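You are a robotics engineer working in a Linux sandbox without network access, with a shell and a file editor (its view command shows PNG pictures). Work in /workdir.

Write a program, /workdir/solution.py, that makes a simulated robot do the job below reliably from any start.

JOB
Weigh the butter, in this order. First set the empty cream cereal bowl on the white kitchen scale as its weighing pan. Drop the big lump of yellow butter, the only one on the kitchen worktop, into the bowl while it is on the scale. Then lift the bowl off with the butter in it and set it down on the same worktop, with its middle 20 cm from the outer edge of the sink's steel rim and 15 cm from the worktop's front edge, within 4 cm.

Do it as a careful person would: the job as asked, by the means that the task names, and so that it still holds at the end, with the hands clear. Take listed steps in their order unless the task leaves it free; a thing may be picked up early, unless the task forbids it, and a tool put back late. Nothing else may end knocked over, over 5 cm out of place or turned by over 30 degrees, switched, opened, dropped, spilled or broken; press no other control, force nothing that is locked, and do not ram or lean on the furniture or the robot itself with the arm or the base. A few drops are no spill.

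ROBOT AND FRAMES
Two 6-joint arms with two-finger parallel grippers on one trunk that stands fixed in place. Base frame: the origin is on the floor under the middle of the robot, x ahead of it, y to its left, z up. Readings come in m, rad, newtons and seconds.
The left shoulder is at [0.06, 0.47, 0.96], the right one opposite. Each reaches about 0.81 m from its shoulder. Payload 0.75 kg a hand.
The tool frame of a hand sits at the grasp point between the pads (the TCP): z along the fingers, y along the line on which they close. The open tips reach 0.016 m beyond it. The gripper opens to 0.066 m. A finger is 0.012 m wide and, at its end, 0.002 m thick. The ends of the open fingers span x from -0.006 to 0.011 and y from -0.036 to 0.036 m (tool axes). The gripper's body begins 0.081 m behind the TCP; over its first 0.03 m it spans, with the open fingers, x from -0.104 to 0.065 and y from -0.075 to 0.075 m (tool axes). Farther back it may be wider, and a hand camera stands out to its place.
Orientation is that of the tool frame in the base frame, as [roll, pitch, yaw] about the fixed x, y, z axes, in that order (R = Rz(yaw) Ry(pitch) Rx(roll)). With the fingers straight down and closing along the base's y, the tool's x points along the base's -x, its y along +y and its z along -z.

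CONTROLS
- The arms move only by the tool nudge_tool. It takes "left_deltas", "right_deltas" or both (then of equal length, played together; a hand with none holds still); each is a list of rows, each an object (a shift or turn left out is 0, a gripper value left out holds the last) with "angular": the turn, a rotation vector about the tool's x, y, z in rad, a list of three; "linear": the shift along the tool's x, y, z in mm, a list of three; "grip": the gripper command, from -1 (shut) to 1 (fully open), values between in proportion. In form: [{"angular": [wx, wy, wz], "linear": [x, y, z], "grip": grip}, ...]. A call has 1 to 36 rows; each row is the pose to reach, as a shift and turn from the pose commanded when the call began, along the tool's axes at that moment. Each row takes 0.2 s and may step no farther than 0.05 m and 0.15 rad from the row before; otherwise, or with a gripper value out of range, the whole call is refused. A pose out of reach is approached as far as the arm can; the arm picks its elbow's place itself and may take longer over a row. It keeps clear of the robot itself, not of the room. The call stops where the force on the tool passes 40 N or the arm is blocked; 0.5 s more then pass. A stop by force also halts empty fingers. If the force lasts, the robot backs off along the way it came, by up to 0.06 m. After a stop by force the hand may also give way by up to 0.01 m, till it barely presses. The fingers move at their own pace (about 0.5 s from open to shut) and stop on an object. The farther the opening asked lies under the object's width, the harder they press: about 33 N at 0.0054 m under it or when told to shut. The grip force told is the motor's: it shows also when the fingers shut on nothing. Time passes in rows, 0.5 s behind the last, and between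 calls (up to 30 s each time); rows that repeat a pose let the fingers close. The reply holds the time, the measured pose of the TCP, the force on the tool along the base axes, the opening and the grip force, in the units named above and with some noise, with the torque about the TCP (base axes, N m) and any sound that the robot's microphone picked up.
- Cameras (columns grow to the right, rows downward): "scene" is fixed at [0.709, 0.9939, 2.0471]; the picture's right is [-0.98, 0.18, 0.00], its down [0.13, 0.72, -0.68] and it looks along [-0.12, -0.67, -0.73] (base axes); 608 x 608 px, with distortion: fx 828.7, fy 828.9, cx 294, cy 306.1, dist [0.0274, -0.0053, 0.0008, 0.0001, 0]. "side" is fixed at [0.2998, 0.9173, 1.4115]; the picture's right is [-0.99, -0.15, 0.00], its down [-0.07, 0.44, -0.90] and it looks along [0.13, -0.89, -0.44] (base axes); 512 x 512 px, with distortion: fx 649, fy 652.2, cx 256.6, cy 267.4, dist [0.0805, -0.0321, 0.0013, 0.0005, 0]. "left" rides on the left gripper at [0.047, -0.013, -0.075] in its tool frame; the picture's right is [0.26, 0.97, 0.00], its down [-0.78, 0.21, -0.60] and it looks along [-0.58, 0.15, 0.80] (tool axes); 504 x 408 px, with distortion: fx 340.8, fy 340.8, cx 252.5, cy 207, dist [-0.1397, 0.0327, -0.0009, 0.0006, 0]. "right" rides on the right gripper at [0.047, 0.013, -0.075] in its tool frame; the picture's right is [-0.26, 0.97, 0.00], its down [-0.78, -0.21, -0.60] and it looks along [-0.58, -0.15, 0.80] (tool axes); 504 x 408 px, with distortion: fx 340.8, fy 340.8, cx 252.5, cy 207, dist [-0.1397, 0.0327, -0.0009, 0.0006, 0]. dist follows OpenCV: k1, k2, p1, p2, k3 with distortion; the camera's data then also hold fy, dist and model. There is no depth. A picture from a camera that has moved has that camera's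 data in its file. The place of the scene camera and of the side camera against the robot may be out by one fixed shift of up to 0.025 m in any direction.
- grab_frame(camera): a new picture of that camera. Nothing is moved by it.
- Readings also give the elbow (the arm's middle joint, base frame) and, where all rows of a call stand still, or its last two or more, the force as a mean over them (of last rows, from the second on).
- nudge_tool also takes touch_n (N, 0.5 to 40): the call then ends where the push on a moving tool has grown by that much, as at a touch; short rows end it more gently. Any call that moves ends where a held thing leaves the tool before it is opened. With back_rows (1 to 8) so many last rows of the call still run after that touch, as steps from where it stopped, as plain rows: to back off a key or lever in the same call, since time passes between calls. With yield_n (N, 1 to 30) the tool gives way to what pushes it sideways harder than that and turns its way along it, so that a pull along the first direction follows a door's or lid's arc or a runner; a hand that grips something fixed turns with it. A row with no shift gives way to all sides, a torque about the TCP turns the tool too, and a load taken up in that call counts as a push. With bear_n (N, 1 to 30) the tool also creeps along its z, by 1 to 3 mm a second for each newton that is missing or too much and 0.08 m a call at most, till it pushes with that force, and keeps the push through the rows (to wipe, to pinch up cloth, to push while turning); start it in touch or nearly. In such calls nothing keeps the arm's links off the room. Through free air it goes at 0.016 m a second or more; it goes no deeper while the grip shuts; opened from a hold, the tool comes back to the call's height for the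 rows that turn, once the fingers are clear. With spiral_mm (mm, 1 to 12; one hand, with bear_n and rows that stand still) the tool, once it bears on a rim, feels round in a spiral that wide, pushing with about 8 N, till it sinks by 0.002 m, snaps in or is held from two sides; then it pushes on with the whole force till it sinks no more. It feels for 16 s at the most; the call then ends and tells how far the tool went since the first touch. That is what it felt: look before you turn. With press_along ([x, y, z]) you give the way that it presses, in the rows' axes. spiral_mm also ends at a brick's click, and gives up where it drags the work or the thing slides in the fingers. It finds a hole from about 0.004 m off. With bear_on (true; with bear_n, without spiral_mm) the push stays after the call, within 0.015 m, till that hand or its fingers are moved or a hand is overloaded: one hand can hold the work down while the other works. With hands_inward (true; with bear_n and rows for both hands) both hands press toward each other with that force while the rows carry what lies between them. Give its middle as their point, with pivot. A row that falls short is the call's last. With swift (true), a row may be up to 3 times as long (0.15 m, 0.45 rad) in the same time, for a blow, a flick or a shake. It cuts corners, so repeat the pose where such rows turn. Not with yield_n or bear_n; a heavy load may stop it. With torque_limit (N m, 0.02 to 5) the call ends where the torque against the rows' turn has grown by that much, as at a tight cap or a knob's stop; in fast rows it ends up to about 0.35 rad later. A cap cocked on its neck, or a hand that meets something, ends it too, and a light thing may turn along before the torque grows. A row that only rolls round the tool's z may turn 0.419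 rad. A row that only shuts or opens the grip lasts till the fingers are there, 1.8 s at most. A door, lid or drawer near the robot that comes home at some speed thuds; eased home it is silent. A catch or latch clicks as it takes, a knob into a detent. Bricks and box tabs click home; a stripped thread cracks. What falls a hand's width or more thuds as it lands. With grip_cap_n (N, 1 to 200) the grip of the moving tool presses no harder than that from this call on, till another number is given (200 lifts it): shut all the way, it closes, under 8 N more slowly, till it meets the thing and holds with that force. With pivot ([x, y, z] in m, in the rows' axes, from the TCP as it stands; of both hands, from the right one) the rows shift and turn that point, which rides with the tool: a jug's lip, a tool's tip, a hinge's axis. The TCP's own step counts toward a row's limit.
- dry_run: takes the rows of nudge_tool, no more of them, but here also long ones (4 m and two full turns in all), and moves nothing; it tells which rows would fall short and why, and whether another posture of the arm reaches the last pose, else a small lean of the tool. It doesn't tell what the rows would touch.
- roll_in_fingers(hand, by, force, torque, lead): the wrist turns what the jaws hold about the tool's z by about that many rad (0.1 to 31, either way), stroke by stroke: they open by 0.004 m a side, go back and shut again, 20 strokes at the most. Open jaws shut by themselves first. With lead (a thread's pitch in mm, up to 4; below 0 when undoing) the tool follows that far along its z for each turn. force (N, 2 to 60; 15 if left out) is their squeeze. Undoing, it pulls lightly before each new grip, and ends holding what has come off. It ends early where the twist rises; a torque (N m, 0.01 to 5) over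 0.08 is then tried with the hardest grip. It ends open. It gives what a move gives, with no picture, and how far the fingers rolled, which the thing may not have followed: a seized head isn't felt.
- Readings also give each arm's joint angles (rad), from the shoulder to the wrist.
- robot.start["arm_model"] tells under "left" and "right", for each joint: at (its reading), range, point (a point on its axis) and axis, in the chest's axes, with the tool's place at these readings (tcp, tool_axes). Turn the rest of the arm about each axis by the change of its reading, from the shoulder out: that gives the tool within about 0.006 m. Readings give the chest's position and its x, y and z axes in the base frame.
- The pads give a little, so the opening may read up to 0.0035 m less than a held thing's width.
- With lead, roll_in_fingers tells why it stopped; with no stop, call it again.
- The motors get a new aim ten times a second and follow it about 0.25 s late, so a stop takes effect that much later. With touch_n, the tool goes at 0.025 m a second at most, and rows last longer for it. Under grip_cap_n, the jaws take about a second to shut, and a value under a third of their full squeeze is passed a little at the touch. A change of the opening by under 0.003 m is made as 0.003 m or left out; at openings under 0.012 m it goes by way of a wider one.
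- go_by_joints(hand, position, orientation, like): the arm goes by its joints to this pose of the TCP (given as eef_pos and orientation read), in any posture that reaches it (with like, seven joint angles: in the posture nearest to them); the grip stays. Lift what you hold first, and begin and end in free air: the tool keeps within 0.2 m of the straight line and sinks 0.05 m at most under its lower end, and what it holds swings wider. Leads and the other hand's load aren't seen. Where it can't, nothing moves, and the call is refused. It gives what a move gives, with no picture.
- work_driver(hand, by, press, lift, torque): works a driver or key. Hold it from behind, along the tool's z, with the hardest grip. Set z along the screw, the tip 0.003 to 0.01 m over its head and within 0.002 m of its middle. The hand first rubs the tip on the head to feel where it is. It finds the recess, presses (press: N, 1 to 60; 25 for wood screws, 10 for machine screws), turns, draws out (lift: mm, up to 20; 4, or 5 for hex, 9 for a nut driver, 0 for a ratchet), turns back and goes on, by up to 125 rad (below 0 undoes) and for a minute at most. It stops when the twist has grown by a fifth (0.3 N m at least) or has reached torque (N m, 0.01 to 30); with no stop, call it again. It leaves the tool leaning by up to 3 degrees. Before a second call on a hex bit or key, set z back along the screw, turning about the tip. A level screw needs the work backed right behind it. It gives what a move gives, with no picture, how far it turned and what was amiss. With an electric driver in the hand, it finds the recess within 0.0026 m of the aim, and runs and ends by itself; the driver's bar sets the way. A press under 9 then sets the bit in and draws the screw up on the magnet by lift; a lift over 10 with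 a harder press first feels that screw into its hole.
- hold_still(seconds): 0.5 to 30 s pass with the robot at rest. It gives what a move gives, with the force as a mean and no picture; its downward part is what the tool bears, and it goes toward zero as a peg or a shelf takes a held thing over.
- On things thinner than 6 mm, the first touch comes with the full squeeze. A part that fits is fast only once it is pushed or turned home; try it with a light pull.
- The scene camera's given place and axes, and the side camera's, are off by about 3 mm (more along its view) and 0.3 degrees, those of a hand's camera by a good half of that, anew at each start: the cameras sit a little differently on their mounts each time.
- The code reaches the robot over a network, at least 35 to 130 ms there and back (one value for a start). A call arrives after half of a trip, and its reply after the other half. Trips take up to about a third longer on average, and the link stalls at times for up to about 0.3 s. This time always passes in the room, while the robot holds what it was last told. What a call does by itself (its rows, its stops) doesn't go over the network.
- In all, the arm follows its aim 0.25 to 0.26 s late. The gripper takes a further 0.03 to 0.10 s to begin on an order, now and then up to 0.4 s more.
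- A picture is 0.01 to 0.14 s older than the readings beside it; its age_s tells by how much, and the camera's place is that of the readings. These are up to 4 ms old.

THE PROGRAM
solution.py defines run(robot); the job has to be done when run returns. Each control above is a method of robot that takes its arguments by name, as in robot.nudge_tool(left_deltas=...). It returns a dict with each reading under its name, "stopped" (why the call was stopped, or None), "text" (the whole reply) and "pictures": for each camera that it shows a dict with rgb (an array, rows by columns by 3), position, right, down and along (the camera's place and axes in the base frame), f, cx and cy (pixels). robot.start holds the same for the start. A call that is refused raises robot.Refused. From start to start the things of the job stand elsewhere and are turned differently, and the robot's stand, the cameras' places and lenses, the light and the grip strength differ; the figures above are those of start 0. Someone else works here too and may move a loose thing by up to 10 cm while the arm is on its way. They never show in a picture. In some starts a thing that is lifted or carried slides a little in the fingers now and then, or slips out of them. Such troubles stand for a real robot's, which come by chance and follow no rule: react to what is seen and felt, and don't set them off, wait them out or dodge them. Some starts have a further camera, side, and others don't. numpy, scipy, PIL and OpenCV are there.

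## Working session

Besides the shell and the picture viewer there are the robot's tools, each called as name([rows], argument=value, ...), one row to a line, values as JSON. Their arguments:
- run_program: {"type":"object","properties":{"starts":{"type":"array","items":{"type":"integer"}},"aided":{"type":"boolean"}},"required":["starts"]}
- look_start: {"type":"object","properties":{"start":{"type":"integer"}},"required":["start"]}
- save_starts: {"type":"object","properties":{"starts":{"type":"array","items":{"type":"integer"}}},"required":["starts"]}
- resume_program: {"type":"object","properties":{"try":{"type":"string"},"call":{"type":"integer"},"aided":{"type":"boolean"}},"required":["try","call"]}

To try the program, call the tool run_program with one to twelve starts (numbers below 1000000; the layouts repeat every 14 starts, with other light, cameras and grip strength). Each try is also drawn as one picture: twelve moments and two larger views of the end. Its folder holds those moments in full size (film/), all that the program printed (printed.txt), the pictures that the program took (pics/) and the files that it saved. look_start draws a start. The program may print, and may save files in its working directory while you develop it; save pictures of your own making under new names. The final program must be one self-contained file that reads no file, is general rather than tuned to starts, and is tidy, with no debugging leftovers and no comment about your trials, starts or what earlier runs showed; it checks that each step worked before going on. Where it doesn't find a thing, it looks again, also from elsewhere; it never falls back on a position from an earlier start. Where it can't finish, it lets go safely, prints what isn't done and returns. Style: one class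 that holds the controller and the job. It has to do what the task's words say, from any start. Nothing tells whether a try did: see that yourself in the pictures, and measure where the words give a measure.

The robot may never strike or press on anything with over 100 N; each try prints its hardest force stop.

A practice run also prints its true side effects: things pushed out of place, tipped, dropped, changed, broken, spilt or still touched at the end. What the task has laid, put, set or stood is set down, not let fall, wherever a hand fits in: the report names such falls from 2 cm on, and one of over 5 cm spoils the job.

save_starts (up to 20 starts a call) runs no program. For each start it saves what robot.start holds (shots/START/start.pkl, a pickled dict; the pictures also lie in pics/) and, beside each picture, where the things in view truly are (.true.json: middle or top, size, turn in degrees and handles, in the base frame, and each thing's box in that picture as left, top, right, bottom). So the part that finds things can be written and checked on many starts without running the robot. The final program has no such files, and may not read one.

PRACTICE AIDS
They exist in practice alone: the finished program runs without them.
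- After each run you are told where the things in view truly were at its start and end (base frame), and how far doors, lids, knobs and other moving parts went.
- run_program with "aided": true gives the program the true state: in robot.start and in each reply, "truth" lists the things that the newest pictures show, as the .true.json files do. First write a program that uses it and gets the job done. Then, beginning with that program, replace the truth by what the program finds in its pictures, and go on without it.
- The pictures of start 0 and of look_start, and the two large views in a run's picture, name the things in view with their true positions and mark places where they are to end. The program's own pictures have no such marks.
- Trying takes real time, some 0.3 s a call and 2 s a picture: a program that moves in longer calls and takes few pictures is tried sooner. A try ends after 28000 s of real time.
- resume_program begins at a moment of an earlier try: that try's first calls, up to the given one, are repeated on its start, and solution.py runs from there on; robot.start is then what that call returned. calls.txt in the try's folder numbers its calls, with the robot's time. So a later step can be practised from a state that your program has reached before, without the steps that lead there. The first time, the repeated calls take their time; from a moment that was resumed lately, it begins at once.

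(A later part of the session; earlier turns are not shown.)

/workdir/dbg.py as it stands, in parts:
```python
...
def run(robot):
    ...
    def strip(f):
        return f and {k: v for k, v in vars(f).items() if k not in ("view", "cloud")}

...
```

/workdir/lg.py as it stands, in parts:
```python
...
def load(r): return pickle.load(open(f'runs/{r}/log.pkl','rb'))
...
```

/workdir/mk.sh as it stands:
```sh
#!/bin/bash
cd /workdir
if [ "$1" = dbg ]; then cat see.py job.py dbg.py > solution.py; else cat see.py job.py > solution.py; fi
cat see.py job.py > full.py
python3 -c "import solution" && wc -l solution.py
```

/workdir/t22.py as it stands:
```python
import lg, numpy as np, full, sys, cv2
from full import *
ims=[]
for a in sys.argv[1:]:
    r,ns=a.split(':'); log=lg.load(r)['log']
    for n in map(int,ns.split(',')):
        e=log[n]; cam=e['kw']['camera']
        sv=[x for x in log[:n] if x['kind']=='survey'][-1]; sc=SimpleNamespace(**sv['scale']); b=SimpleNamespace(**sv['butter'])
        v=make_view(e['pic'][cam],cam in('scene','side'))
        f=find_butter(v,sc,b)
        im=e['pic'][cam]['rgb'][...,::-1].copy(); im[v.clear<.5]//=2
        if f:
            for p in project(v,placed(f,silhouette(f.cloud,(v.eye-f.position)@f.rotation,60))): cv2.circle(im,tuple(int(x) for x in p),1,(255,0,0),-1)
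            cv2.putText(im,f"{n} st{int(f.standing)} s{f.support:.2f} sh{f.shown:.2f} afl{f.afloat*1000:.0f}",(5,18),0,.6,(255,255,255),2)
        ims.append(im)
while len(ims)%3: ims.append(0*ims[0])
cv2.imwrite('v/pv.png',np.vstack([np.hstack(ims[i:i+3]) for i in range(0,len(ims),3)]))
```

View /workdir/v/pv.png

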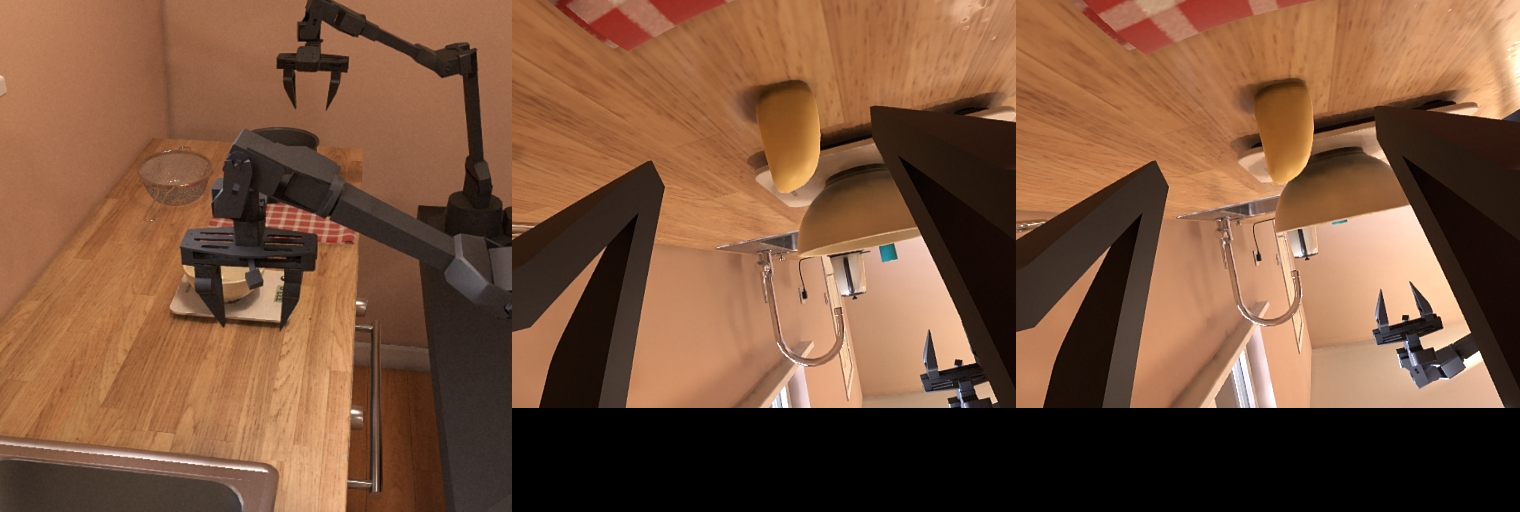

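```bash
cd /workdir && sed -i 's/st{int(f.standing)}/st{int(f.cloud[:,2].max()>.05)}/' t22.py && sed -i 's/return f and {k: v for k, v in vars(f).items() if k not in ("view", "cloud")}/return f and {("standing" if k == "cloud" else k): (v[:, 2].max() > .05 if k == "cloud" else v) for k, v in vars(f).items() if k != "view"}/' dbg.py && ./mk.sh dbg && python3 t22.py 019_start72:110,136,163
```

```text
1059 solution.py
```

View /workdir/v/pv.png

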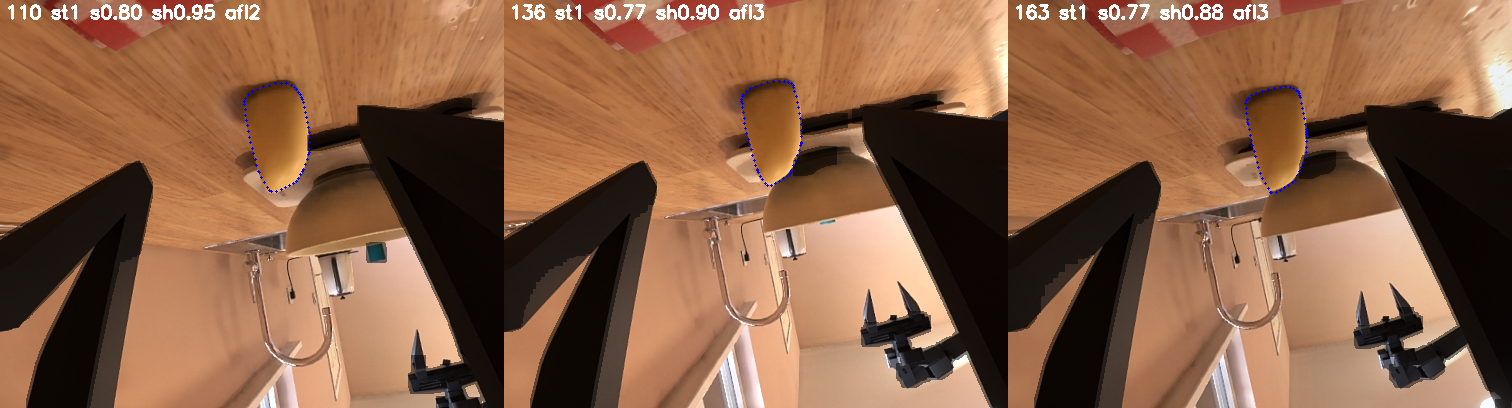

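```bash
cd /workdir && sed -i 's/^FAULTS = .*/FAULTS = []/' dbg.py && ./mk.sh dbg
```

```text
1059 solution.py
```

run_program(starts=[100,101,102,103,104,105,106,107,108,109,112,113], aided=true)

```text
start 100: the program ran to its end; ended at 191 s after 170 calls; force stops 0; side effects: none; picture: runs/020_start100/film.png
truly, at the start (base frame, m): cereal bowl middle [0.665, 0.285, 0.944], turned 148.0 degrees; kitchen scale pan top [0.518, 0.08, 0.928], turned -90.0 degrees; butter piece middle [0.558, -0.068, 0.939], turned 174.0 degrees; right kitchen unit worktop top [0.588, -0.147, 0.91], turned -90.0 degrees; cake tin middle [0.5, -0.58, 0.947], turned 90.0 degrees; kitchen scale tare button middle [0.414, 0.025, 0.929], slid to -0.0 (shut 0.0, open 0.002); tea towel middle [0.45, -0.282, 0.913], its own corners [[0.617, -0.396, 0.911], [0.615, -0.391, 0.913], [0.608, -0.392, 0.914], [0.604, -0.392, 0.916]], 26% lying open; oven mode dial middle [0.265, 0.255, 0.806], turned to 0.0 degrees (shut 0.0, open 270.0); kitchen scale middle [0.5, 0.08, 0.919], turned -90.0 degrees
truly, at the end (base frame, m): cereal bowl middle [0.429, 0.286, 0.944], turned 144.0 degrees; kitchen scale pan top [0.518, 0.08, 0.928], turned -90.0 degrees; butter piece middle [0.429, 0.286, 0.947], turned 159.0 degrees; right kitchen unit worktop top [0.588, -0.147, 0.91], turned -90.0 degrees; tea towel middle [0.45, -0.282, 0.913], its own corners [[0.617, -0.396, 0.911], [0.615, -0.391, 0.913], [0.608, -0.392, 0.914], [0.604, -0.392, 0.916]], 26% lying open; cake tin middle [0.5, -0.58, 0.947], turned 90.0 degrees; sieve middle [0.72, -0.28, 0.956], turned 90.0 degrees; kitchen scale tare button middle [0.414, 0.025, 0.929], slid to -0.0 (shut 0.0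, open 0.002)
truly, parts that move: kitchen scale tare button slides from 0 (shut) to 2 (open) mm: -0 at the start, -0 to -0 on the way, -0 at the end; oven mode dial turns from 0 (shut) to 270 (open) degrees: 0 at the start, 0 to 0 on the way, 0 at the end; oven temperature dial turns from 0 (shut) to 260 (open) degrees: 0 at the start, 0 to 0 on the way, 0 at the end; tap spout turns from 0 (shut) to 60 (open) degrees: 0 at the start, 0 to 0 on the way, 0 at the end
Done: the bowl with the butter stands 0.8 cm from its place.

start 101: the program ran to its end; ended at 175 s after 166 calls; force stops 0; side effects: none; picture: runs/020_start101/film.png
truly, at the start (base frame, m): cereal bowl middle [0.703, 0.324, 0.944], turned -107.0 degrees; kitchen scale pan top [0.518, 0.08, 0.928], turned -90.0 degrees; butter piece middle [0.445, -0.071, 0.939], turned -74.0 degrees; right kitchen unit worktop top [0.588, -0.147, 0.91], turned -90.0 degrees; cake tin middle [0.5, -0.58, 0.947], turned 90.0 degrees; tea towel middle [0.45, -0.282, 0.913], its own corners [[0.617, -0.396, 0.911], [0.615, -0.391, 0.913], [0.608, -0.392, 0.914], [0.604, -0.392, 0.916]], 26% lying open; oven mode dial middle [0.265, 0.255, 0.806], turned to 0.0 degrees (shut 0.0, open 270.0); kitchen scale tare button middle [0.414, 0.025, 0.929], slid to -0.0 (shut 0.0, open 0.002); kitchen scale middle [0.5, 0.08, 0.919], turned -90.0 degrees
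truly, at the end (base frame, m): cereal bowl middle [0.43, 0.284, 0.944], turned -106.0 degrees; kitchen scale pan top [0.518, 0.08, 0.928], turned -90.0 degrees; butter piece middle [0.419, 0.254, 0.95], turned -23.0 degrees; right kitchen unit worktop top [0.588, -0.147, 0.91], turned -90.0 degrees; tea towel middle [0.45, -0.282, 0.913], its own corners [[0.617, -0.396, 0.911], [0.615, -0.391, 0.913], [0.608, -0.392, 0.914], [0.604, -0.392, 0.916]], 26% lying open; cake tin middle [0.5, -0.58, 0.947], turned 90.0 degrees; sieve middle [0.72, -0.28, 0.956], turned 90.0 degrees; tap spout middle [0.75, 0.75, 1.182], turned to 0.0 degrees (shut 0.0, open 60.0); kitchen scale tare button middle [0.414, 0.025, 0.929], slid to -0.0 (shut 0.0, open 0.002)
truly, parts that move: oven mode dial turns from 0 (shut) to 270 (open) degrees: 0 at the start, 0 to 0 on the way, 0 at the end; kitchen scale tare button slides from 0 (shut) to 2 (open) mm: -0 at the start, -0 to -0 on the way, -0 at the end; tap spout turns from 0 (shut) to 60 (open) degrees: 0 at the start, 0 to 0 on the way, 0 at the end; tap lever turns from 0 (shut) to 40 (open) degrees: -0 at the start, -0 to -0 on the way, -0 at the end; oven temperature dial turns from 0 (shut) to 260 (open) degrees: 0 at the start, 0 to 0 on the way, 0 at the end
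Done: the bowl with the butter stands 0.9 cm from its place.

start 102: the program ran to its end; ended at 231 s after 220 calls; force stops 0; side effects: none; picture: runs/020_start102/film.png
truly, at the start (base frame, m): cereal bowl middle [0.539, 0.278, 0.944], turned 26.0 degrees; kitchen scale pan top [0.518, 0.03, 0.928], turned -90.0 degrees; butter piece middle [0.339, -0.127, 0.939], turned 145.0 degrees; right kitchen unit worktop top [0.588, -0.197, 0.91], turned -90.0 degrees; tea towel middle [0.45, -0.332, 0.913], its own corners [[0.617, -0.446, 0.911], [0.615, -0.441, 0.913], [0.608, -0.442, 0.914], [0.604, -0.442, 0.916]], 26% lying open; cake tin middle [0.5, -0.63, 0.947], turned 90.0 degrees; kitchen scale tare button middle [0.414, -0.025, 0.929], slid to -0.0 (shut 0.0, open 0.002); oven mode dial middle [0.265, 0.205, 0.806], turned to 0.0 degrees (shut 0.0, open 270.0); kitchen scale middle [0.5, 0.03, 0.919], turned -90.0 degrees
truly, at the end (base frame, m): cereal bowl middle [0.43, 0.234, 0.944], turned 23.0 degrees; kitchen scale pan top [0.518, 0.03, 0.928], turned -90.0 degrees; butter piece middle [0.438, 0.232, 0.947], turned 133.0 degrees; right kitchen unit worktop top [0.588, -0.197, 0.91], turned -90.0 degrees; tea towel middle [0.45, -0.332, 0.913], its own corners [[0.617, -0.446, 0.911], [0.615, -0.441, 0.913], [0.608, -0.442, 0.914], [0.604, -0.442, 0.916]], 26% lying open; cake tin middle [0.5, -0.63, 0.947], turned 90.0 degrees; sieve middle [0.72, -0.33, 0.956], turned 90.0 degrees; tap spout middle [0.75, 0.7, 1.182], turned to 0.0 degrees (shut 0.0, open 60.0); kitchen scale tare button middle [0.414, -0.025, 0.929], slid to -0.0 (shut 0.0, open 0.002); oven mode dial middle [0.265, 0.205, 0.806], turned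 to 0.0 degrees (shut 0.0, open 270.0)
truly, parts that move: kitchen scale tare button slides from 0 (shut) to 2 (open) mm: -0 at the start, -0 to -0 on the way, -0 at the end; oven mode dial turns from 0 (shut) to 270 (open) degrees: 0 at the start, 0 to 0 on the way, 0 at the end; oven temperature dial turns from 0 (shut) to 260 (open) degrees: 0 at the start, 0 to 0 on the way, 0 at the end; tap spout turns from 0 (shut) to 60 (open) degrees: 0 at the start, 0 to 0 on the way, 0 at the end; oven door turns from 0 (shut) to 88 (open) degrees: -0 at the start, -0 to -0 on the way, -0 at the end
Trouble in setting the bowl on the scale: the bowl slipped in the fingers.
Done: the bowl with the butter stands 0.3 cm from its place.

start 103: the program ran to its end; ended at 183 s after 170 calls; force stops 0; side effects: none; picture: runs/020_start103/film.png
truly, at the start (base frame, m): cereal bowl middle [0.598, 0.248, 0.944], turned -33.0 degrees; kitchen scale pan top [0.618, -0.02, 0.928], turned -90.0 degrees; butter piece middle [0.451, -0.18, 0.939], turned -102.0 degrees; right kitchen unit worktop top [0.688, -0.247, 0.91], turned -90.0 degrees; tea towel middle [0.55, -0.382, 0.913], its own corners [[0.717, -0.496, 0.911], [0.715, -0.491, 0.913], [0.708, -0.492, 0.914], [0.704, -0.492, 0.916]], 26% lying open; oven mode dial middle [0.365, 0.155, 0.806], turned to 0.0 degrees (shut 0.0, open 270.0); cake tin middle [0.6, -0.68, 0.947], turned 90.0 degrees; kitchen scale tare button middle [0.514, -0.075, 0.929], slid to -0.0 (shut 0.0, open 0.002)
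truly, at the end (base frame, m): cereal bowl middle [0.523, 0.178, 0.944], turned -38.0 degrees; kitchen scale pan top [0.618, -0.02, 0.928], turned -90.0 degrees; butter piece middle [0.513, 0.181, 0.935], turned -61.0 degrees; right kitchen unit worktop top [0.688, -0.247, 0.91], turned -90.0 degrees; tea towel middle [0.55, -0.382, 0.913], its own corners [[0.717, -0.496, 0.911], [0.715, -0.491, 0.913], [0.708, -0.492, 0.914], [0.704, -0.492, 0.916]], 26% lying open; cake tin middle [0.6, -0.68, 0.947], turned 90.0 degrees; sieve middle [0.82, -0.38, 0.956], turned 90.0 degrees; tap spout middle [0.85, 0.65, 1.182], turned to 0.0 degrees (shut 0.0, open 60.0); kitchen scale tare button middle [0.514, -0.075, 0.929], slid to -0.0 (shut 0.0, open 0.002)
truly, parts that move: oven mode dial turns from 0 (shut) to 270 (open) degrees: 0 at the start, 0 to 0 on the way, 0 at the end; kitchen scale tare button slides from 0 (shut) to 2 (open) mm: -0 at the start, -0 to -0 on the way, -0 at the end; oven temperature dial turns from 0 (shut) to 260 (open) degrees: 0 at the start, 0 to 0 on the way, 0 at the end; oven door turns from 0 (shut) to 88 (open) degrees: -0 at the start, -0 to -0 on the way, -0 at the end; tap spout turns from 0 (shut) to 60 (open) degrees: 0 at the start, 0 to 0 on the way, 0 at the end
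Done: the bowl with the butter stands 0.4 cm from its place.

start 104: the program ran to its end; ended at 201 s after 171 calls; force stops 0; side effects: none; picture: runs/020_start104/film.png
truly, at the start (base frame, m): cereal bowl middle [0.537, 0.16, 0.944], turned 95.0 degrees; kitchen scale pan top [0.568, -0.02, 0.928], turned -90.0 degrees; butter piece middle [0.376, -0.153, 0.939], turned 55.0 degrees; right kitchen unit worktop top [0.638, -0.247, 0.91], turned -90.0 degrees; tea towel middle [0.5, -0.382, 0.913], its own corners [[0.667, -0.496, 0.911], [0.665, -0.491, 0.913], [0.658, -0.492, 0.914], [0.654, -0.492, 0.916]], 26% lying open; cake tin middle [0.55, -0.68, 0.947], turned 90.0 degrees
truly, at the end (base frame, m): cereal bowl middle [0.479, 0.182, 0.944], turned 85.0 degrees; kitchen scale pan top [0.568, -0.02, 0.928], turned -90.0 degrees; butter piece middle [0.482, 0.185, 0.947], turned -46.0 degrees; right kitchen unit worktop top [0.638, -0.247, 0.91], turned -90.0 degrees; tea towel middle [0.5, -0.382, 0.913], its own corners [[0.667, -0.496, 0.911], [0.665, -0.491, 0.913], [0.658, -0.492, 0.914], [0.654, -0.492, 0.916]], 26% lying open; cake tin middle [0.55, -0.68, 0.947], turned 90.0 degrees; sieve middle [0.77, -0.38, 0.956], turned 90.0 degrees; tap spout middle [0.8, 0.65, 1.182], turned to 0.0 degrees (shut 0.0, open 60.0); kitchen scale tare button middle [0.464, -0.075, 0.929], slid to -0.0 (shut 0.0, open 0.002); oven mode dial middle [0.315, 0.155, 0.806], turned to 0.0 degrees (shut 0.0, open 270.0)
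truly, parts that move: kitchen scale tare button slides from 0 (shut) to 2 (open) mm: -0 at the start, -0 to -0 on the way, -0 at the end; oven mode dial turns from 0 (shut) to 270 (open) degrees: 0 at the start, 0 to 0 on the way, 0 at the end; oven temperature dial turns from 0 (shut) to 260 (open) degrees: 0 at the start, 0 to 0 on the way, 0 at the end; tap spout turns from 0 (shut) to 60 (open) degrees: 0 at the start, 0 to 0 on the way, 0 at the end; oven door turns from 0 (shut) to 88 (open) degrees: -0 at the start, -0 to -0 on the way, -0 at the end
Done: the bowl with the butter stands 0.1 cm from its place.

start 105: the program ran to its end; ended at 181 s after 164 calls; force stops 0; side effects: none; picture: runs/020_start105/film.png
truly, at the start (base frame, m): cereal bowl middle [0.538, 0.226, 0.944], turned -178.0 degrees; kitchen scale pan top [0.518, -0.07, 0.928], turned -90.0 degrees; butter piece middle [0.293, -0.222, 0.939], turned 179.0 degrees; right kitchen unit worktop top [0.588, -0.297, 0.91], turned -90.0 degrees; kitchen scale tare button middle [0.414, -0.125, 0.929], slid to -0.0 (shut 0.0, open 0.002); kitchen scale middle [0.5, -0.07, 0.919], turned -90.0 degrees; oven mode dial middle [0.265, 0.105, 0.806], turned to 0.0 degrees (shut 0.0, open 270.0); oven temperature dial middle [0.265, -0.235, 0.806], turned to 0.0 degrees (shut 0.0, open 260.0)
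truly, at the end (base frame, m): cereal bowl middle [0.431, 0.131, 0.944], turned 174.0 degrees; kitchen scale pan top [0.518, -0.07, 0.928], turned -90.0 degrees; butter piece middle [0.437, 0.138, 0.947], turned 161.0 degrees; right kitchen unit worktop top [0.588, -0.297, 0.91], turned -90.0 degrees; tea towel middle [0.45, -0.432, 0.913], its own corners [[0.617, -0.546, 0.911], [0.615, -0.541, 0.913], [0.608, -0.542, 0.914], [0.604, -0.542, 0.916]], 26% lying open; cake tin middle [0.5, -0.73, 0.947], turned 90.0 degrees; sieve middle [0.72, -0.43, 0.956], turned 90.0 degrees; kitchen scale tare button middle [0.414, -0.125, 0.929], slid to -0.0 (shut 0.0, open 0.002)
truly, parts that move: kitchen scale tare button slides from 0 (shut) to 2 (open) mm: -0 at the start, -0 to -0 on the way, -0 at the end; oven mode dial turns from 0 (shut) to 270 (open) degrees: 0 at the start, 0 to 0 on the way, 0 at the end; oven temperature dial turns from 0 (shut) to 260 (open) degrees: 0 at the start, 0 to 0 on the way, 0 at the end; oven door turns from 0 (shut) to 88 (open) degrees: -0 at the start, -0 to -0 on the way, -0 at the end
Done: the bowl with the butter stands 0.4 cm from its place.

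start 106: the program ran to its end; ended at 196 s after 170 calls; force stops 0; side effects: none; picture: runs/020_start106/film.png
truly, at the start (base frame, m): cereal bowl middle [0.567, 0.136, 0.944], turned 85.0 degrees; kitchen scale pan top [0.518, -0.07, 0.928], turned -90.0 degrees; butter piece middle [0.361, -0.231, 0.939], turned 105.0 degrees; right kitchen unit worktop top [0.588, -0.297, 0.91], turned -90.0 degrees; kitchen scale tare button middle [0.414, -0.125, 0.929], slid to -0.0 (shut 0.0, open 0.002); kitchen scale middle [0.5, -0.07, 0.919], turned -90.0 degrees; oven temperature dial middle [0.265, -0.235, 0.806], turned to 0.0 degrees (shut 0.0, open 260.0); oven mode dial middle [0.265, 0.105, 0.806], turned to 0.0 degrees (shut 0.0, open 270.0)
truly, at the end (base frame, m): cereal bowl middle [0.44, 0.13, 0.944], turned 79.0 degrees; kitchen scale pan top [0.518, -0.07, 0.928], turned -90.0 degrees; butter piece middle [0.443, 0.136, 0.947], turned 146.0 degrees; right kitchen unit worktop top [0.588, -0.297, 0.91], turned -90.0 degrees; tea towel middle [0.45, -0.432, 0.913], its own corners [[0.617, -0.546, 0.911], [0.615, -0.541, 0.913], [0.609, -0.542, 0.914], [0.604, -0.542, 0.916]], 26% lying open; cake tin middle [0.5, -0.73, 0.947], turned 90.0 degrees; sieve middle [0.72, -0.43, 0.956], turned 90.0 degrees; kitchen scale tare button middle [0.414, -0.125, 0.929], slid to -0.0 (shut 0.0, open 0.002); tap spout middle [0.75, 0.6, 1.182], turned to 0.0 degrees (shut 0.0, open 60.0)
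truly, parts that move: kitchen scale tare button slides from 0 (shut) to 2 (open) mm: -0 at the start, -0 to -0 on the way, -0 at the end; oven temperature dial turns from 0 (shut) to 260 (open) degrees: 0 at the start, 0 to 0 on the way, 0 at the end; oven mode dial turns from 0 (shut) to 270 (open) degrees: 0 at the start, 0 to 0 on the way, 0 at the end; tap spout turns from 0 (shut) to 60 (open) degrees: 0 at the start, 0 to 0 on the way, 0 at the end
Done: the bowl with the butter stands 0.9 cm from its place.

start 107: the program ran to its end; ended at 179 s after 170 calls; force stops 0; side effects: none; picture: runs/020_start107/film.png
truly, at the start (base frame, m): cereal bowl middle [0.706, 0.324, 0.944], turned -89.0 degrees; kitchen scale pan top [0.568, 0.03, 0.928], turned -90.0 degrees; butter piece middle [0.42, -0.182, 0.939], turned -3.0 degrees; right kitchen unit worktop top [0.638, -0.197, 0.91], turned -90.0 degrees; tea towel middle [0.5, -0.332, 0.913], its own corners [[0.667, -0.446, 0.911], [0.665, -0.441, 0.913], [0.658, -0.442, 0.914], [0.654, -0.442, 0.916]], 26% lying open; oven mode dial middle [0.315, 0.205, 0.806], turned to 0.0 degrees (shut 0.0, open 270.0); cake tin middle [0.55, -0.63, 0.947], turned 90.0 degrees; kitchen scale tare button middle [0.464, -0.025, 0.929], slid to -0.0 (shut 0.0, open 0.002); kitchen scale middle [0.55, 0.03, 0.919], turned -90.0 degrees
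truly, at the end (base frame, m): cereal bowl middle [0.481, 0.235, 0.944], turned -97.0 degrees; kitchen scale pan top [0.568, 0.03, 0.928], turned -90.0 degrees; butter piece middle [0.468, 0.205, 0.95], turned -29.0 degrees; right kitchen unit worktop top [0.638, -0.197, 0.91], turned -90.0 degrees; tea towel middle [0.5, -0.332, 0.913], its own corners [[0.667, -0.446, 0.911], [0.665, -0.441, 0.913], [0.658, -0.442, 0.914], [0.654, -0.442, 0.916]], 26% lying open; cake tin middle [0.55, -0.63, 0.947], turned 90.0 degrees; sieve middle [0.77, -0.33, 0.956], turned 90.0 degrees; kitchen scale tare button middle [0.464, -0.025, 0.929], slid to -0.0 (shut 0.0, open 0.002)
truly, parts that move: oven mode dial turns from 0 (shut) to 270 (open) degrees: 0 at the start, 0 to 0 on the way, 0 at the end; kitchen scale tare button slides from 0 (shut) to 2 (open) mm: -0 at the start, -0 to -0 on the way, -0 at the end
Done: the bowl with the butter stands 0.6 cm from its place.

start 108: the program ran to its end; ended at 325 s after 275 calls; force stops 0; side effects: none; picture: runs/020_start108/film.png
truly, at the start (base frame, m): cereal bowl middle [0.638, 0.139, 0.944], turned -96.0 degrees; kitchen scale pan top [0.518, -0.12, 0.928], turned -90.0 degrees; butter piece middle [0.527, -0.314, 0.939], turned -71.0 degrees; right kitchen unit worktop top [0.588, -0.347, 0.91], turned -90.0 degrees; kitchen scale tare button middle [0.414, -0.175, 0.929], slid to -0.0 (shut 0.0, open 0.002); kitchen scale middle [0.5, -0.12, 0.919], turned -90.0 degrees; oven mode dial middle [0.265, 0.055, 0.806], turned to 0.0 degrees (shut 0.0, open 270.0); oven temperature dial middle [0.265, -0.285, 0.806], turned to 0.0 degrees (shut 0.0, open 260.0); bar of soap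 middle [0.46, 0.96, 0.925], turned 100.0 degrees
truly, at the end (base frame, m): cereal bowl middle [0.433, 0.077, 0.944], turned -108.0 degrees; kitchen scale pan top [0.518, -0.12, 0.928], turned -90.0 degrees; butter piece middle [0.429, 0.075, 0.935], turned -20.0 degrees; right kitchen unit worktop top [0.588, -0.347, 0.91], turned -90.0 degrees; tea towel middle [0.45, -0.482, 0.913], its own corners [[0.617, -0.596, 0.911], [0.615, -0.591, 0.913], [0.608, -0.592, 0.914], [0.604, -0.592, 0.916]], 26% lying open; cake tin middle [0.5, -0.78, 0.947], turned 90.0 degrees; sieve middle [0.72, -0.48, 0.956], turned 90.0 degrees; kitchen scale tare button middle [0.414, -0.175, 0.929], slid to -0.0 (shut 0.0, open 0.002); tap spout middle [0.75, 0.55, 1.182], turned to 0.0 degrees (shut 0.0, open 60.0)
truly, parts that move: kitchen scale tare button slides from 0 (shut) to 2 (open) mm: -0 at the start, -0 to -0 on the way, -0 at the end; oven mode dial turns from 0 (shut) to 270 (open) degrees: 0 at the start, 0 to 0 on the way, 0 at the end; oven temperature dial turns from 0 (shut) to 260 (open) degrees: 0 at the start, 0 to 0 on the way, 0 at the end; tap spout turns from 0 (shut) to 60 (open) degrees: 0 at the start, 0 to 0 on the way, 0 at the end; tap lever turns from 0 (shut) to 40 (open) degrees: -0 at the start, -0 to -0 on the way, -0 at the end
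Trouble in dropping the butter into the bowl: the butter slipped in the fingers.
Trouble in dropping the butter into the bowl: the butter slipped in the fingers.
Trouble in dropping the butter into the bowl: the butter slipped in the fingers.
Done: the bowl with the butter stands 0.6 cm from its place.

start 109: the program ran to its end; ended at 197 s after 180 calls; force stops 0; side effects: none; picture: runs/020_start109/film.png
truly, at the start (base frame, m): cereal bowl middle [0.712, 0.254, 0.944], turned -83.0 degrees; kitchen scale pan top [0.518, 0.08, 0.928], turned -90.0 degrees; butter piece middle [0.333, -0.039, 0.939], turned 160.0 degrees; right kitchen unit worktop top [0.588, -0.147, 0.91], turned -90.0 degrees; cake tin middle [0.5, -0.58, 0.947], turned 90.0 degrees; tea towel middle [0.45, -0.282, 0.913], its own corners [[0.617, -0.396, 0.911], [0.615, -0.391, 0.913], [0.608, -0.392, 0.914], [0.604, -0.392, 0.916]], 26% lying open; kitchen scale tare button middle [0.414, 0.025, 0.929], slid to -0.0 (shut 0.0, open 0.002); kitchen scale middle [0.5, 0.08, 0.919], turned -90.0 degrees; oven mode dial middle [0.265, 0.255, 0.806], turned to 0.0 degrees (shut 0.0, open 270.0)
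truly, at the end (base frame, m): cereal bowl middle [0.428, 0.275, 0.944], turned -99.0 degrees; kitchen scale pan top [0.518, 0.08, 0.928], turned -90.0 degrees; butter piece middle [0.428, 0.249, 0.95], turned 144.0 degrees; right kitchen unit worktop top [0.588, -0.147, 0.91], turned -90.0 degrees; tea towel middle [0.45, -0.282, 0.913], its own corners [[0.617, -0.396, 0.911], [0.615, -0.391, 0.913], [0.608, -0.392, 0.914], [0.604, -0.392, 0.916]], 26% lying open; cake tin middle [0.5, -0.58, 0.947], turned 90.0 degrees; sieve middle [0.72, -0.28, 0.956], turned 90.0 degrees; tap spout middle [0.75, 0.75, 1.182], turned to 0.0 degrees (shut 0.0, open 60.0); kitchen scale tare button middle [0.414, 0.025, 0.929], slid to -0.0 (shut 0.0, open 0.002)
truly, parts that move: kitchen scale tare button slides from 0 (shut) to 2 (open) mm: -0 at the start, -0 to -0 on the way, -0 at the end; oven mode dial turns from 0 (shut) to 270 (open) degrees: 0 at the start, 0 to 0 on the way, 0 at the end; tap lever turns from 0 (shut) to 40 (open) degrees: -0 at the start, -0 to -0 on the way, -0 at the end; tap spout turns from 0 (shut) to 60 (open) degrees: 0 at the start, 0 to 0 on the way, 0 at the end; oven temperature dial turns from 0 (shut) to 260 (open) degrees: 0 at the start, 0 to 0 on the way, 0 at the end; oven door turns from 0 (shut) to 88 (open) degrees: -0 at the start, -0 to -0 on the way, -0 at the end
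Done: the bowl with the butter stands 0.4 cm from its place.

start 112: the program ran to its end; ended at 190 s after 160 calls; force stops 0; side effects: none; picture: runs/020_start112/film.png
truly, at the start (base frame, m): cereal bowl middle [0.539, 0.235, 0.944], turned 163.0 degrees; kitchen scale pan top [0.568, 0.03, 0.928], turned -90.0 degrees; butter piece middle [0.365, -0.099, 0.939], turned -145.0 degrees; right kitchen unit worktop top [0.638, -0.197, 0.91], turned -90.0 degrees; tea towel middle [0.5, -0.332, 0.913], its own corners [[0.667, -0.446, 0.911], [0.665, -0.441, 0.913], [0.658, -0.442, 0.914], [0.654, -0.442, 0.916]], 26% lying open; oven mode dial middle [0.315, 0.205, 0.806], turned to 0.0 degrees (shut 0.0, open 270.0); cake tin middle [0.55, -0.63, 0.947], turned 90.0 degrees; kitchen scale tare button middle [0.464, -0.025, 0.929], slid to -0.0 (shut 0.0, open 0.002); kitchen scale middle [0.55, 0.03, 0.919], turned -90.0 degrees
truly, at the end (base frame, m): cereal bowl middle [0.474, 0.227, 0.944], turned 159.0 degrees; kitchen scale pan top [0.568, 0.03, 0.928], turned -90.0 degrees; butter piece middle [0.461, 0.21, 0.949], turned 143.0 degrees; right kitchen unit worktop top [0.638, -0.197, 0.91], turned -90.0 degrees; tea towel middle [0.5, -0.332, 0.913], its own corners [[0.667, -0.446, 0.911], [0.665, -0.441, 0.913], [0.658, -0.442, 0.914], [0.654, -0.442, 0.916]], 26% lying open; cake tin middle [0.55, -0.63, 0.947], turned 90.0 degrees; sieve middle [0.77, -0.33, 0.956], turned 90.0 degrees; tap spout middle [0.8, 0.7, 1.182], turned to 0.0 degrees (shut 0.0, open 60.0); kitchen scale tare button middle [0.464, -0.025, 0.929], slid to -0.0 (shut 0.0, open 0.002); oven mode dial middle [0.315, 0.205, 0.806], turned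 to 0.0 degrees (shut 0.0, open 270.0)
truly, parts that move: oven mode dial turns from 0 (shut) to 270 (open) degrees: 0 at the start, 0 to 0 on the way, 0 at the end; kitchen scale tare button slides from 0 (shut) to 2 (open) mm: -0 at the start, -0 to -0 on the way, -0 at the end; tap spout turns from 0 (shut) to 60 (open) degrees: 0 at the start, 0 to 0 on the way, 0 at the end; oven door turns from 0 (shut) to 88 (open) degrees: -0 at the start, -0 to -0 on the way, -0 at the end; oven temperature dial turns from 0 (shut) to 260 (open) degrees: 0 at the start, 0 to 0 on the way, 0 at the end
Done: the bowl with the butter stands 0.3 cm from its place.

start 113: the program ran to its end; ended at 192 s after 173 calls; force stops 0; side effects: none; picture: runs/020_start113/film.png
truly, at the start (base frame, m): cereal bowl middle [0.585, 0.192, 0.944], turned 26.0 degrees; kitchen scale pan top [0.518, -0.02, 0.928], turned -90.0 degrees; butter piece middle [0.327, -0.227, 0.939], turned 11.0 degrees; right kitchen unit worktop top [0.588, -0.247, 0.91], turned -90.0 degrees; tea towel middle [0.45, -0.382, 0.913], its own corners [[0.617, -0.496, 0.911], [0.615, -0.491, 0.913], [0.608, -0.492, 0.914], [0.604, -0.492, 0.916]], 26% lying open; oven mode dial middle [0.265, 0.155, 0.806], turned to 0.0 degrees (shut 0.0, open 270.0); cake tin middle [0.5, -0.68, 0.947], turned 90.0 degrees; kitchen scale tare button middle [0.414, -0.075, 0.929], slid to -0.0 (shut 0.0, open 0.002); kitchen scale middle [0.5, -0.02, 0.919], turned -90.0 degrees
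truly, at the end (base frame, m): cereal bowl middle [0.427, 0.183, 0.944], turned 14.0 degrees; kitchen scale pan top [0.518, -0.02, 0.928], turned -90.0 degrees; butter piece middle [0.426, 0.188, 0.947], turned -36.0 degrees; right kitchen unit worktop top [0.588, -0.247, 0.91], turned -90.0 degrees; tea towel middle [0.45, -0.382, 0.913], its own corners [[0.617, -0.496, 0.911], [0.615, -0.491, 0.913], [0.608, -0.492, 0.914], [0.604, -0.492, 0.916]], 26% lying open; cake tin middle [0.5, -0.68, 0.947], turned 90.0 degrees; sieve middle [0.72, -0.38, 0.956], turned 90.0 degrees; tap spout middle [0.75, 0.65, 1.182], turned to 0.0 degrees (shut 0.0, open 60.0); kitchen scale tare button middle [0.414, -0.075, 0.929], slid to -0.0 (shut 0.0, open 0.002)
truly, parts that move: oven mode dial turns from 0 (shut) to 270 (open) degrees: 0 at the start, 0 to 0 on the way, 0 at the end; kitchen scale tare button slides from 0 (shut) to 2 (open) mm: -0 at the start, -0 to -0 on the way, -0 at the end; oven temperature dial turns from 0 (shut) to 260 (open) degrees: 0 at the start, 0 to 0 on the way, 0 at the end; tap spout turns from 0 (shut) to 60 (open) degrees: 0 at the start, 0 to 0 on the way, 0 at the end
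Done: the bowl with the butter stands 0.2 cm from its place.
```

```bash
cd /workdir; python3 sm.py 020; python3 lg.py 020_start108 90 260 nudge_tool drop_butter | grep -v "approach\|back_off" | cut -c1-175; echo; python3 lg.py 020_start102 40 70 nudge_tool | cut -c1-175
```

```text
020_start100 L2 Fmax35 stops[] | z3,23,42,51,46,45,47,44,42,43,43 t3 | z21,34,43,51,46,46,46,46,46,48,47 t2 | pan [-2,0] [-2,0] end [-1,6]
020_start101 L3 Fmax35 stops[] | z-0,21,27,63,42,43,42,41,43,38 t6 | z18,34,43,39,41,41,41,44,47,41 t2 | pan [10,15] [5,16] end [0,4]
020_start102 L4 Fmax31 stops[] | z7,28,41,43,19,52,40,32,18 t9 | z22,34,47,48,50,45 t3 | z22,31,42,51,45,47,44,47,48,48 t2 | pan [43,62] [-3,7] [-3,7] end [0,4]
020_start103 L5 Fmax32 stops[] | z0,23,43,45,43,42,40,40,39,39,33,36,43 t15 | z23,30,28,36,36,34,38,37,35 t8 | pan [-10,17] [-10,17] end [-7,-2]
020_start104 L6 Fmax32 stops[] | z4,29,45,48,43,44,40,40,37,38,36,42 t11 | z28,40,43,44,46,49,49,51,52,50 t11 | pan [-10,-13] [-10,-13] end [-1,2]
020_start105 L7 Fmax30 stops[] | z-0,27,42,42,42,42,42,40,39,41,38,39 t9 | z26,42,45,45,46,45,45,44,47 t8 | pan [-2,10] [-2,10] end [1,1]
020_start106 L8 Fmax32 stops[] | z4,22,42,46,43,42,42,42,39,35,39 t7 | z23,41,31,45,50,50,46,48,51,48 t7 | pan [-9,9] [-9,9] end [10,0]
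020_start107 L9 Fmax35 stops[] | z5,23,35,48,49,48,46,46,45,42,45,43,43,42 t1 | z20,37,35,43,41,43,43,45,45,46 t1 | pan [-1,4] [-1,4] end [1,5]
020_start108 L10 Fmax36 stops[(113, 'left'), (180, 'left'), (232, 'left')] | z10,25,46,42,43,46,48,48,43,44,43,37,40,50 t17 | z34,40,51,50,48,48,48,45,45 t13 | pan [-13,12] [-13,12] [-13,12] [-13,12] [-13,12] end [3,-3]
020_start109 L11 Fmax37 stops[] | z2,26,40,51,43,41,39,44,42,42,41,18,18,22 t21 | z18,38,47,42,42,43,43,45,44,46 t3 | pan [5,-8] [5,-8] end [-2,-5]
020_start112 L0 Fmax33 stops[] | z-0,27,42,43,44,41,42,40,38,38 t2 | z20,41,34,45,46,46,47,47,47,46 t2 | pan [1,1] [0,1] end [-6,-3]
020_start113 L1 Fmax33 stops[] | z6,14,41,46,43,43,40,41,43,44,42,39 t3 | z17,37,39,42,42,42,46,49,47,49,48 t3 | pan [2,2] [2,2] end [-3,3]
112 drop_butter.take r r3 p[525,-314,932] e[-1,1,-2] lean1 F11 q3 1.26 op34.3 | bowl[505,-108,928] t0 but[527,-311,910] t0
113 drop_butter.move r r5 p[523,-315,960] e[-2,1,-18] lean1 F10 q3 1.20 op26.9 !!stopped in row 5 (right hand): the held thing left the tool; the commanded pose is now the
114 let_go.lower r r2 p[525,-314,959] e[2,1,5] lean1 F15 q3 1.20 op26.9
115 let_go.lower r r2 p[525,-314,957] e[4,2,9] lean0 F23 q3 1.21 op27.4
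116 let_go.lower r r2 p[524,-314,956] e[5,2,14] lean1 F20 q3 1.22 op27.6
117 let_go.lower r r2 p[523,-315,955] e[5,2,19] lean1 F14 q3 1.22 op27.6
118 let_go.lower r r2 p[522,-315,953] e[5,2,23] lean1 F21 q3 1.22 op28.1
119 let_go.lower r r2 p[522,-316,945] e[5,1,21] lean2 F15 q3 1.23 op30.7
120 let_go.lower r r2 p[522,-316,939] e[4,0,21] lean2 F18 q3 1.24 op32.2
121 let_go.lower r r2 p[524,-314,927] e[5,1,15] lean2 F13 q3 1.25 op33.1
122 let_go.lower r r2 p[524,-314,927] e[5,2,21] lean1 F25 q3 1.27 op32.9
123 let_go.lower r r2 p[523,-314,927] e[6,2,27] lean0 F31 q3 1.29 op32.9
124 let_go.open_to r r3 p[525,-322,927] e[8,-5,27] lean1 F24 q3 1.29 op48.7 | bowl[505,-108,928] t0 but[531,-310,910] t0
179 drop_butter.take r r3 p[602,-296,929] e[0,0,-14] lean8 F13 q3 0.91 op34.3 | bowl[505,-108,928] t0 but[606,-292,910] t0
180 drop_butter.move r r4 p[602,-297,963] e[-1,0,-15] lean8 F10 q3 0.80 op18.7 !!stopped in row 4 (right hand): the held thing left the tool; the commanded pose is now the
181 let_go.lower r r2 p[601,-297,956] e[0,0,-1] lean8 F18 q3 0.83 op0.0
182 let_go.open_to r r3 p[601,-297,954] e[-1,0,-4] lean8 F20 q3 0.84 op49.9 | bowl[505,-108,928] t0 but[666,-267,898] t94
228 drop_butter.take r r3 p[666,-268,929] e[-1,-1,6] lean25 F27 q3 0.76 op54.2 | bowl[505,-108,928] t0 but[666,-267,898] t94
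229 drop_butter.move r r5 p[666,-268,951] e[-1,-1,3] lean24 F33 q3 0.64 op54.2
230 drop_butter.move r r3 p[665,-267,959] e[-1,0,-21] lean25 F10 q3 0.62 op54.2
231 drop_butter.move r r5 p[617,-268,966] e[0,0,-16] lean19 F30 q3 0.92 op54.2
232 drop_butter.move r r5 p[565,-265,968] e[0,1,-10] lean13 F5 q3 1.12 op32.9 !!stopped in row 5 (right hand): the held thing left the tool; the commanded pose is now the
233 let_go.lower r r2 p[566,-265,965] e[1,0,4] lean13 F7 q3 1.13 op18.7
234 let_go.lower r r2 p[566,-265,962] e[1,0,6] lean13 F3 q3 1.14 op0.0
235 let_go.open_to r r3 p[565,-265,962] e[1,0,6] lean13 F4 q3 1.14 op49.9 | bowl[505,-108,928] t0 but[587,-266,898] t94

40 back_off.move l r3 p[439,314,1038] e[2,1,-10] lean26 F10 q3 1.84 op45.9
41 back_off.move l r2 p[434,316,1052] e[1,1,-13] lean26 F8 q3 1.81 op45.9
42 approach.move l r4 p[477,310,1075] e[-3,0,0] lean27 F16 q3 1.60 op45.9
45 approach.move l r3 p[501,306,1038] e[0,-3,6] lean26 F7 q3 1.61 op45.9
46 approach.move l r2 p[499,309,1030] e[1,-2,4] lean26 F8 q3 1.64 op45.9
49 approach.move l r3 p[506,306,999] e[1,-2,5] lean26 F6 q3 1.68 op45.9
52 approach.move l r2 p[512,304,983] e[1,-2,4] lean25 F7 q3 1.68 op45.9
53 approach.move l r3 p[516,304,972] e[0,-2,7] lean25 F7 q3 1.69 op45.9
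54 approach.move l r2 p[523,302,957] e[1,-2,5] lean25 F6 q3 1.69 op45.9
55 approach.move l r3 p[522,303,957] e[2,-1,-8] lean25 F14 q3 1.69 op45.9
56 approach.move l r2 p[522,302,957] e[1,-1,-13] lean25 F18 q3 1.69 op45.9
57 approach.move l r2 p[522,303,961] e[2,0,-13] lean26 F16 q3 1.70 op45.9
58 move_bowl.take l r3 p[521,303,961] e[0,0,-13] lean26 F14 q3 1.70 op9.9 | bowl[592,286,912] t4 but[339,-127,910] t0
59 move_bowl.move l r3 p[518,304,969] e[-2,1,-25] lean25 F13 q3 1.68 op9.9 | bowl[589,287,919] t3 but[339,-127,910] t0
60 move_bowl.move l r3 p[522,302,988] e[-1,0,-24] lean25 F14 q3 1.63 op9.9 | bowl[593,286,940] t4 but[339,-127,910] t0
61 move_bowl.move l r2 p[522,302,1002] e[0,-1,-24] lean26 F12 q3 1.61 op9.9 | bowl[592,285,953] t4 but[339,-127,910] t0
62 move_bowl.move l r4 p[514,275,1003] e[-3,0,-5] lean26 F19 q3 1.59 op9.9 | bowl[584,254,955] t4 but[339,-127,910] t0
63 move_bowl.move l r3 p[510,246,1004] e[-3,0,-2] lean26 F17 q3 1.55 op16.3 | bowl[576,222,934] t9 but[339,-127,910] t0
64 move_bowl.move l r4 p[503,220,1018] e[-2,2,-4] lean25 F21 q3 1.48 op9.2 | bowl[574,191,966] t7 but[339,-127,910] t0
65 move_bowl.move l r4 p[498,191,1004] e[-1,3,0] lean26 F4 q3 1.48 op9.2 | bowl[567,157,954] t8 but[339,-127,910] t0
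66 move_bowl.move l r3 p[489,162,998] e[-3,3,-3] lean25 F20 q3 1.43 op9.2 | bowl[556,125,946] t7 but[339,-127,910] t0
67 move_bowl.move l r3 p[487,132,1004] e[-1,1,1] lean27 F19 q3 1.36 op3.4 | bowl[555,94,928] t0 but[339,-127,910] t0
68 let_go.lower l r2 p[488,131,1004] e[0,0,6] lean27 F11 q3 1.36 op3.4
69 let_go.lower l r2 p[488,131,999] e[1,0,7] lean27 F10 q3 1.38 op3.1
```

```bash
cd /workdir && cat > t30.py <<'E'
import lg,glob,os,sys,numpy as np
from scipy.spatial.transform import Rotation as Rot
for d in [d for p in sys.argv[1].split(',') for d in sorted(glob.glob(f'runs/{p}*'))]:
    log=lg.load(os.path.basename(d))['log']
    for i,e in enumerate(log):
        if e['kind']=='nudge_tool' and e['tags'][-2:]==['drop_butter','take']:
            h='left' if 'left_deltas' in e['kw'] else 'right'; R=e['reply']
            f=[x for x in log[:i] if x['kind']=='find_butter'][-1]['fit']
            F=Rot.from_euler('xyz',R[h+'_orientation']).as_matrix()
            ops=[]
            for x in log[i+1:]:
                if x['kind']=='nudge_tool':
                    if x['tags'][-2:]!=['drop_butter','move']: break
                    ops.append(x['reply'][h+'_opening']*1000)
            bg=[x['reply']['left_grasp_force'] for x in log if x['kind']=='nudge_tool' and x['tags'][-1]=='take'][0]
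            print(d[5:],'cap',e['kw']['grip_cap_n'],'F %.1f'%R[h+'_grasp_force'],'full %.0f'%bg,'st',int(f['standing']),'h %.0f'%((R[h+'_eef_pos'][2]-f['position'][2])*1000),'lean %.0f bank %.0f'%(np.degrees(np.arccos(-F[2,2])),np.degrees(np.arcsin(F[2,1]))),'op %.1f'%(R[h+'_opening']*1000),'->',' '.join('%.1f'%o for o in ops[:1]+ops[-1:]))
E
python3 t30.py 011_,012_,019_,020_
```

```text
011_start0 cap 5 F 4.0 full 33 st 1 h 23 lean 0 bank -0 op 35.2 -> 35.2 35.0
011_start10 cap 5 F 4.1 full 25 st 1 h 22 lean 1 bank -0 op 35.1 -> 35.1 35.1
011_start12 cap 5 F 3.7 full 26 st 1 h 23 lean 0 bank 0 op 34.7 -> 34.7 34.7
011_start13 cap 5 F 3.5 full 28 st 1 h 23 lean 0 bank 0 op 35.0 -> 35.0 35.0
011_start3 cap 5 F 3.7 full 33 st 1 h 22 lean 17 bank -0 op 34.8 -> 34.8 34.8
011_start9 cap 5 F 3.4 full 24 st 1 h 22 lean 1 bank 1 op 35.5 -> 35.5 34.6
012_start56 cap 5 F 3.1 full 23 st 1 h 23 lean 0 bank -0 op 35.0 -> 35.0 35.2
012_start57 cap 5 F 3.1 full 24 st 1 h 22 lean 0 bank 0 op 35.2 -> 35.2 35.2
012_start58 cap 5 F 3.8 full 33 st 1 h 27 lean 43 bank 0 op 34.3 -> 34.3 17.8
012_start58 cap 5 F 4.4 full 33 st 1 h 22 lean 16 bank -13 op 45.1 -> 45.1 44.0
012_start59 cap 5 F 3.7 full 34 st 1 h 20 lean 17 bank 0 op 34.9 -> 34.9 34.6
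012_start60 cap 5 F 4.3 full 33 st 1 h 23 lean 1 bank 0 op 34.2 -> 34.2 34.2
012_start61 cap 5 F 3.7 full 33 st 1 h 24 lean 0 bank -0 op 34.6 -> 34.6 34.6
012_start62 cap 5 F 3.9 full 29 st 1 h 23 lean 0 bank -0 op 34.9 -> 34.9 34.6
012_start63 cap 5 F 3.4 full 33 st 1 h 23 lean 1 bank 0 op 35.0 -> 35.0 35.0
012_start64 cap 5 F 4.2 full 33 st 1 h 25 lean 0 bank -0 op 34.6 -> 34.6 34.6
012_start65 cap 5 F 5.1 full 33 st 1 h 24 lean 0 bank 0 op 34.7 -> 34.7 34.7
012_start66 cap 5 F 3.9 full 31 st 1 h 24 lean 0 bank 0 op 34.9 -> 34.9 34.9
012_start67 cap 5 F 3.9 full 31 st 1 h 22 lean 16 bank 0 op 34.8 -> 34.8 34.8Traceback (most recent call last):
  File "/workdir/t30.py", line 16, in <module>
    print(d[5:],'cap',e['kw']['grip_cap_n'],'F %.1f'%R[h+'_grasp_force'],'full %.0f'%bg,'st',int(f['standing']),'h %.0f'%((R[h+'_eef_pos'][2]-f['position'][2])*1000),'lean %.0f bank %.0f'%(np.degrees(np.arccos(-F[2,2])),np.degrees(np.arcsin(F[2,1]))),'op %.1f'%(R[h+'_opening']*1000),'->',' '.join('%.1f'%o for o in ops[:1]+ops[-1:]))
                                                                                                 ~^^^^^^^^^^^^
KeyError: 'standing'
```

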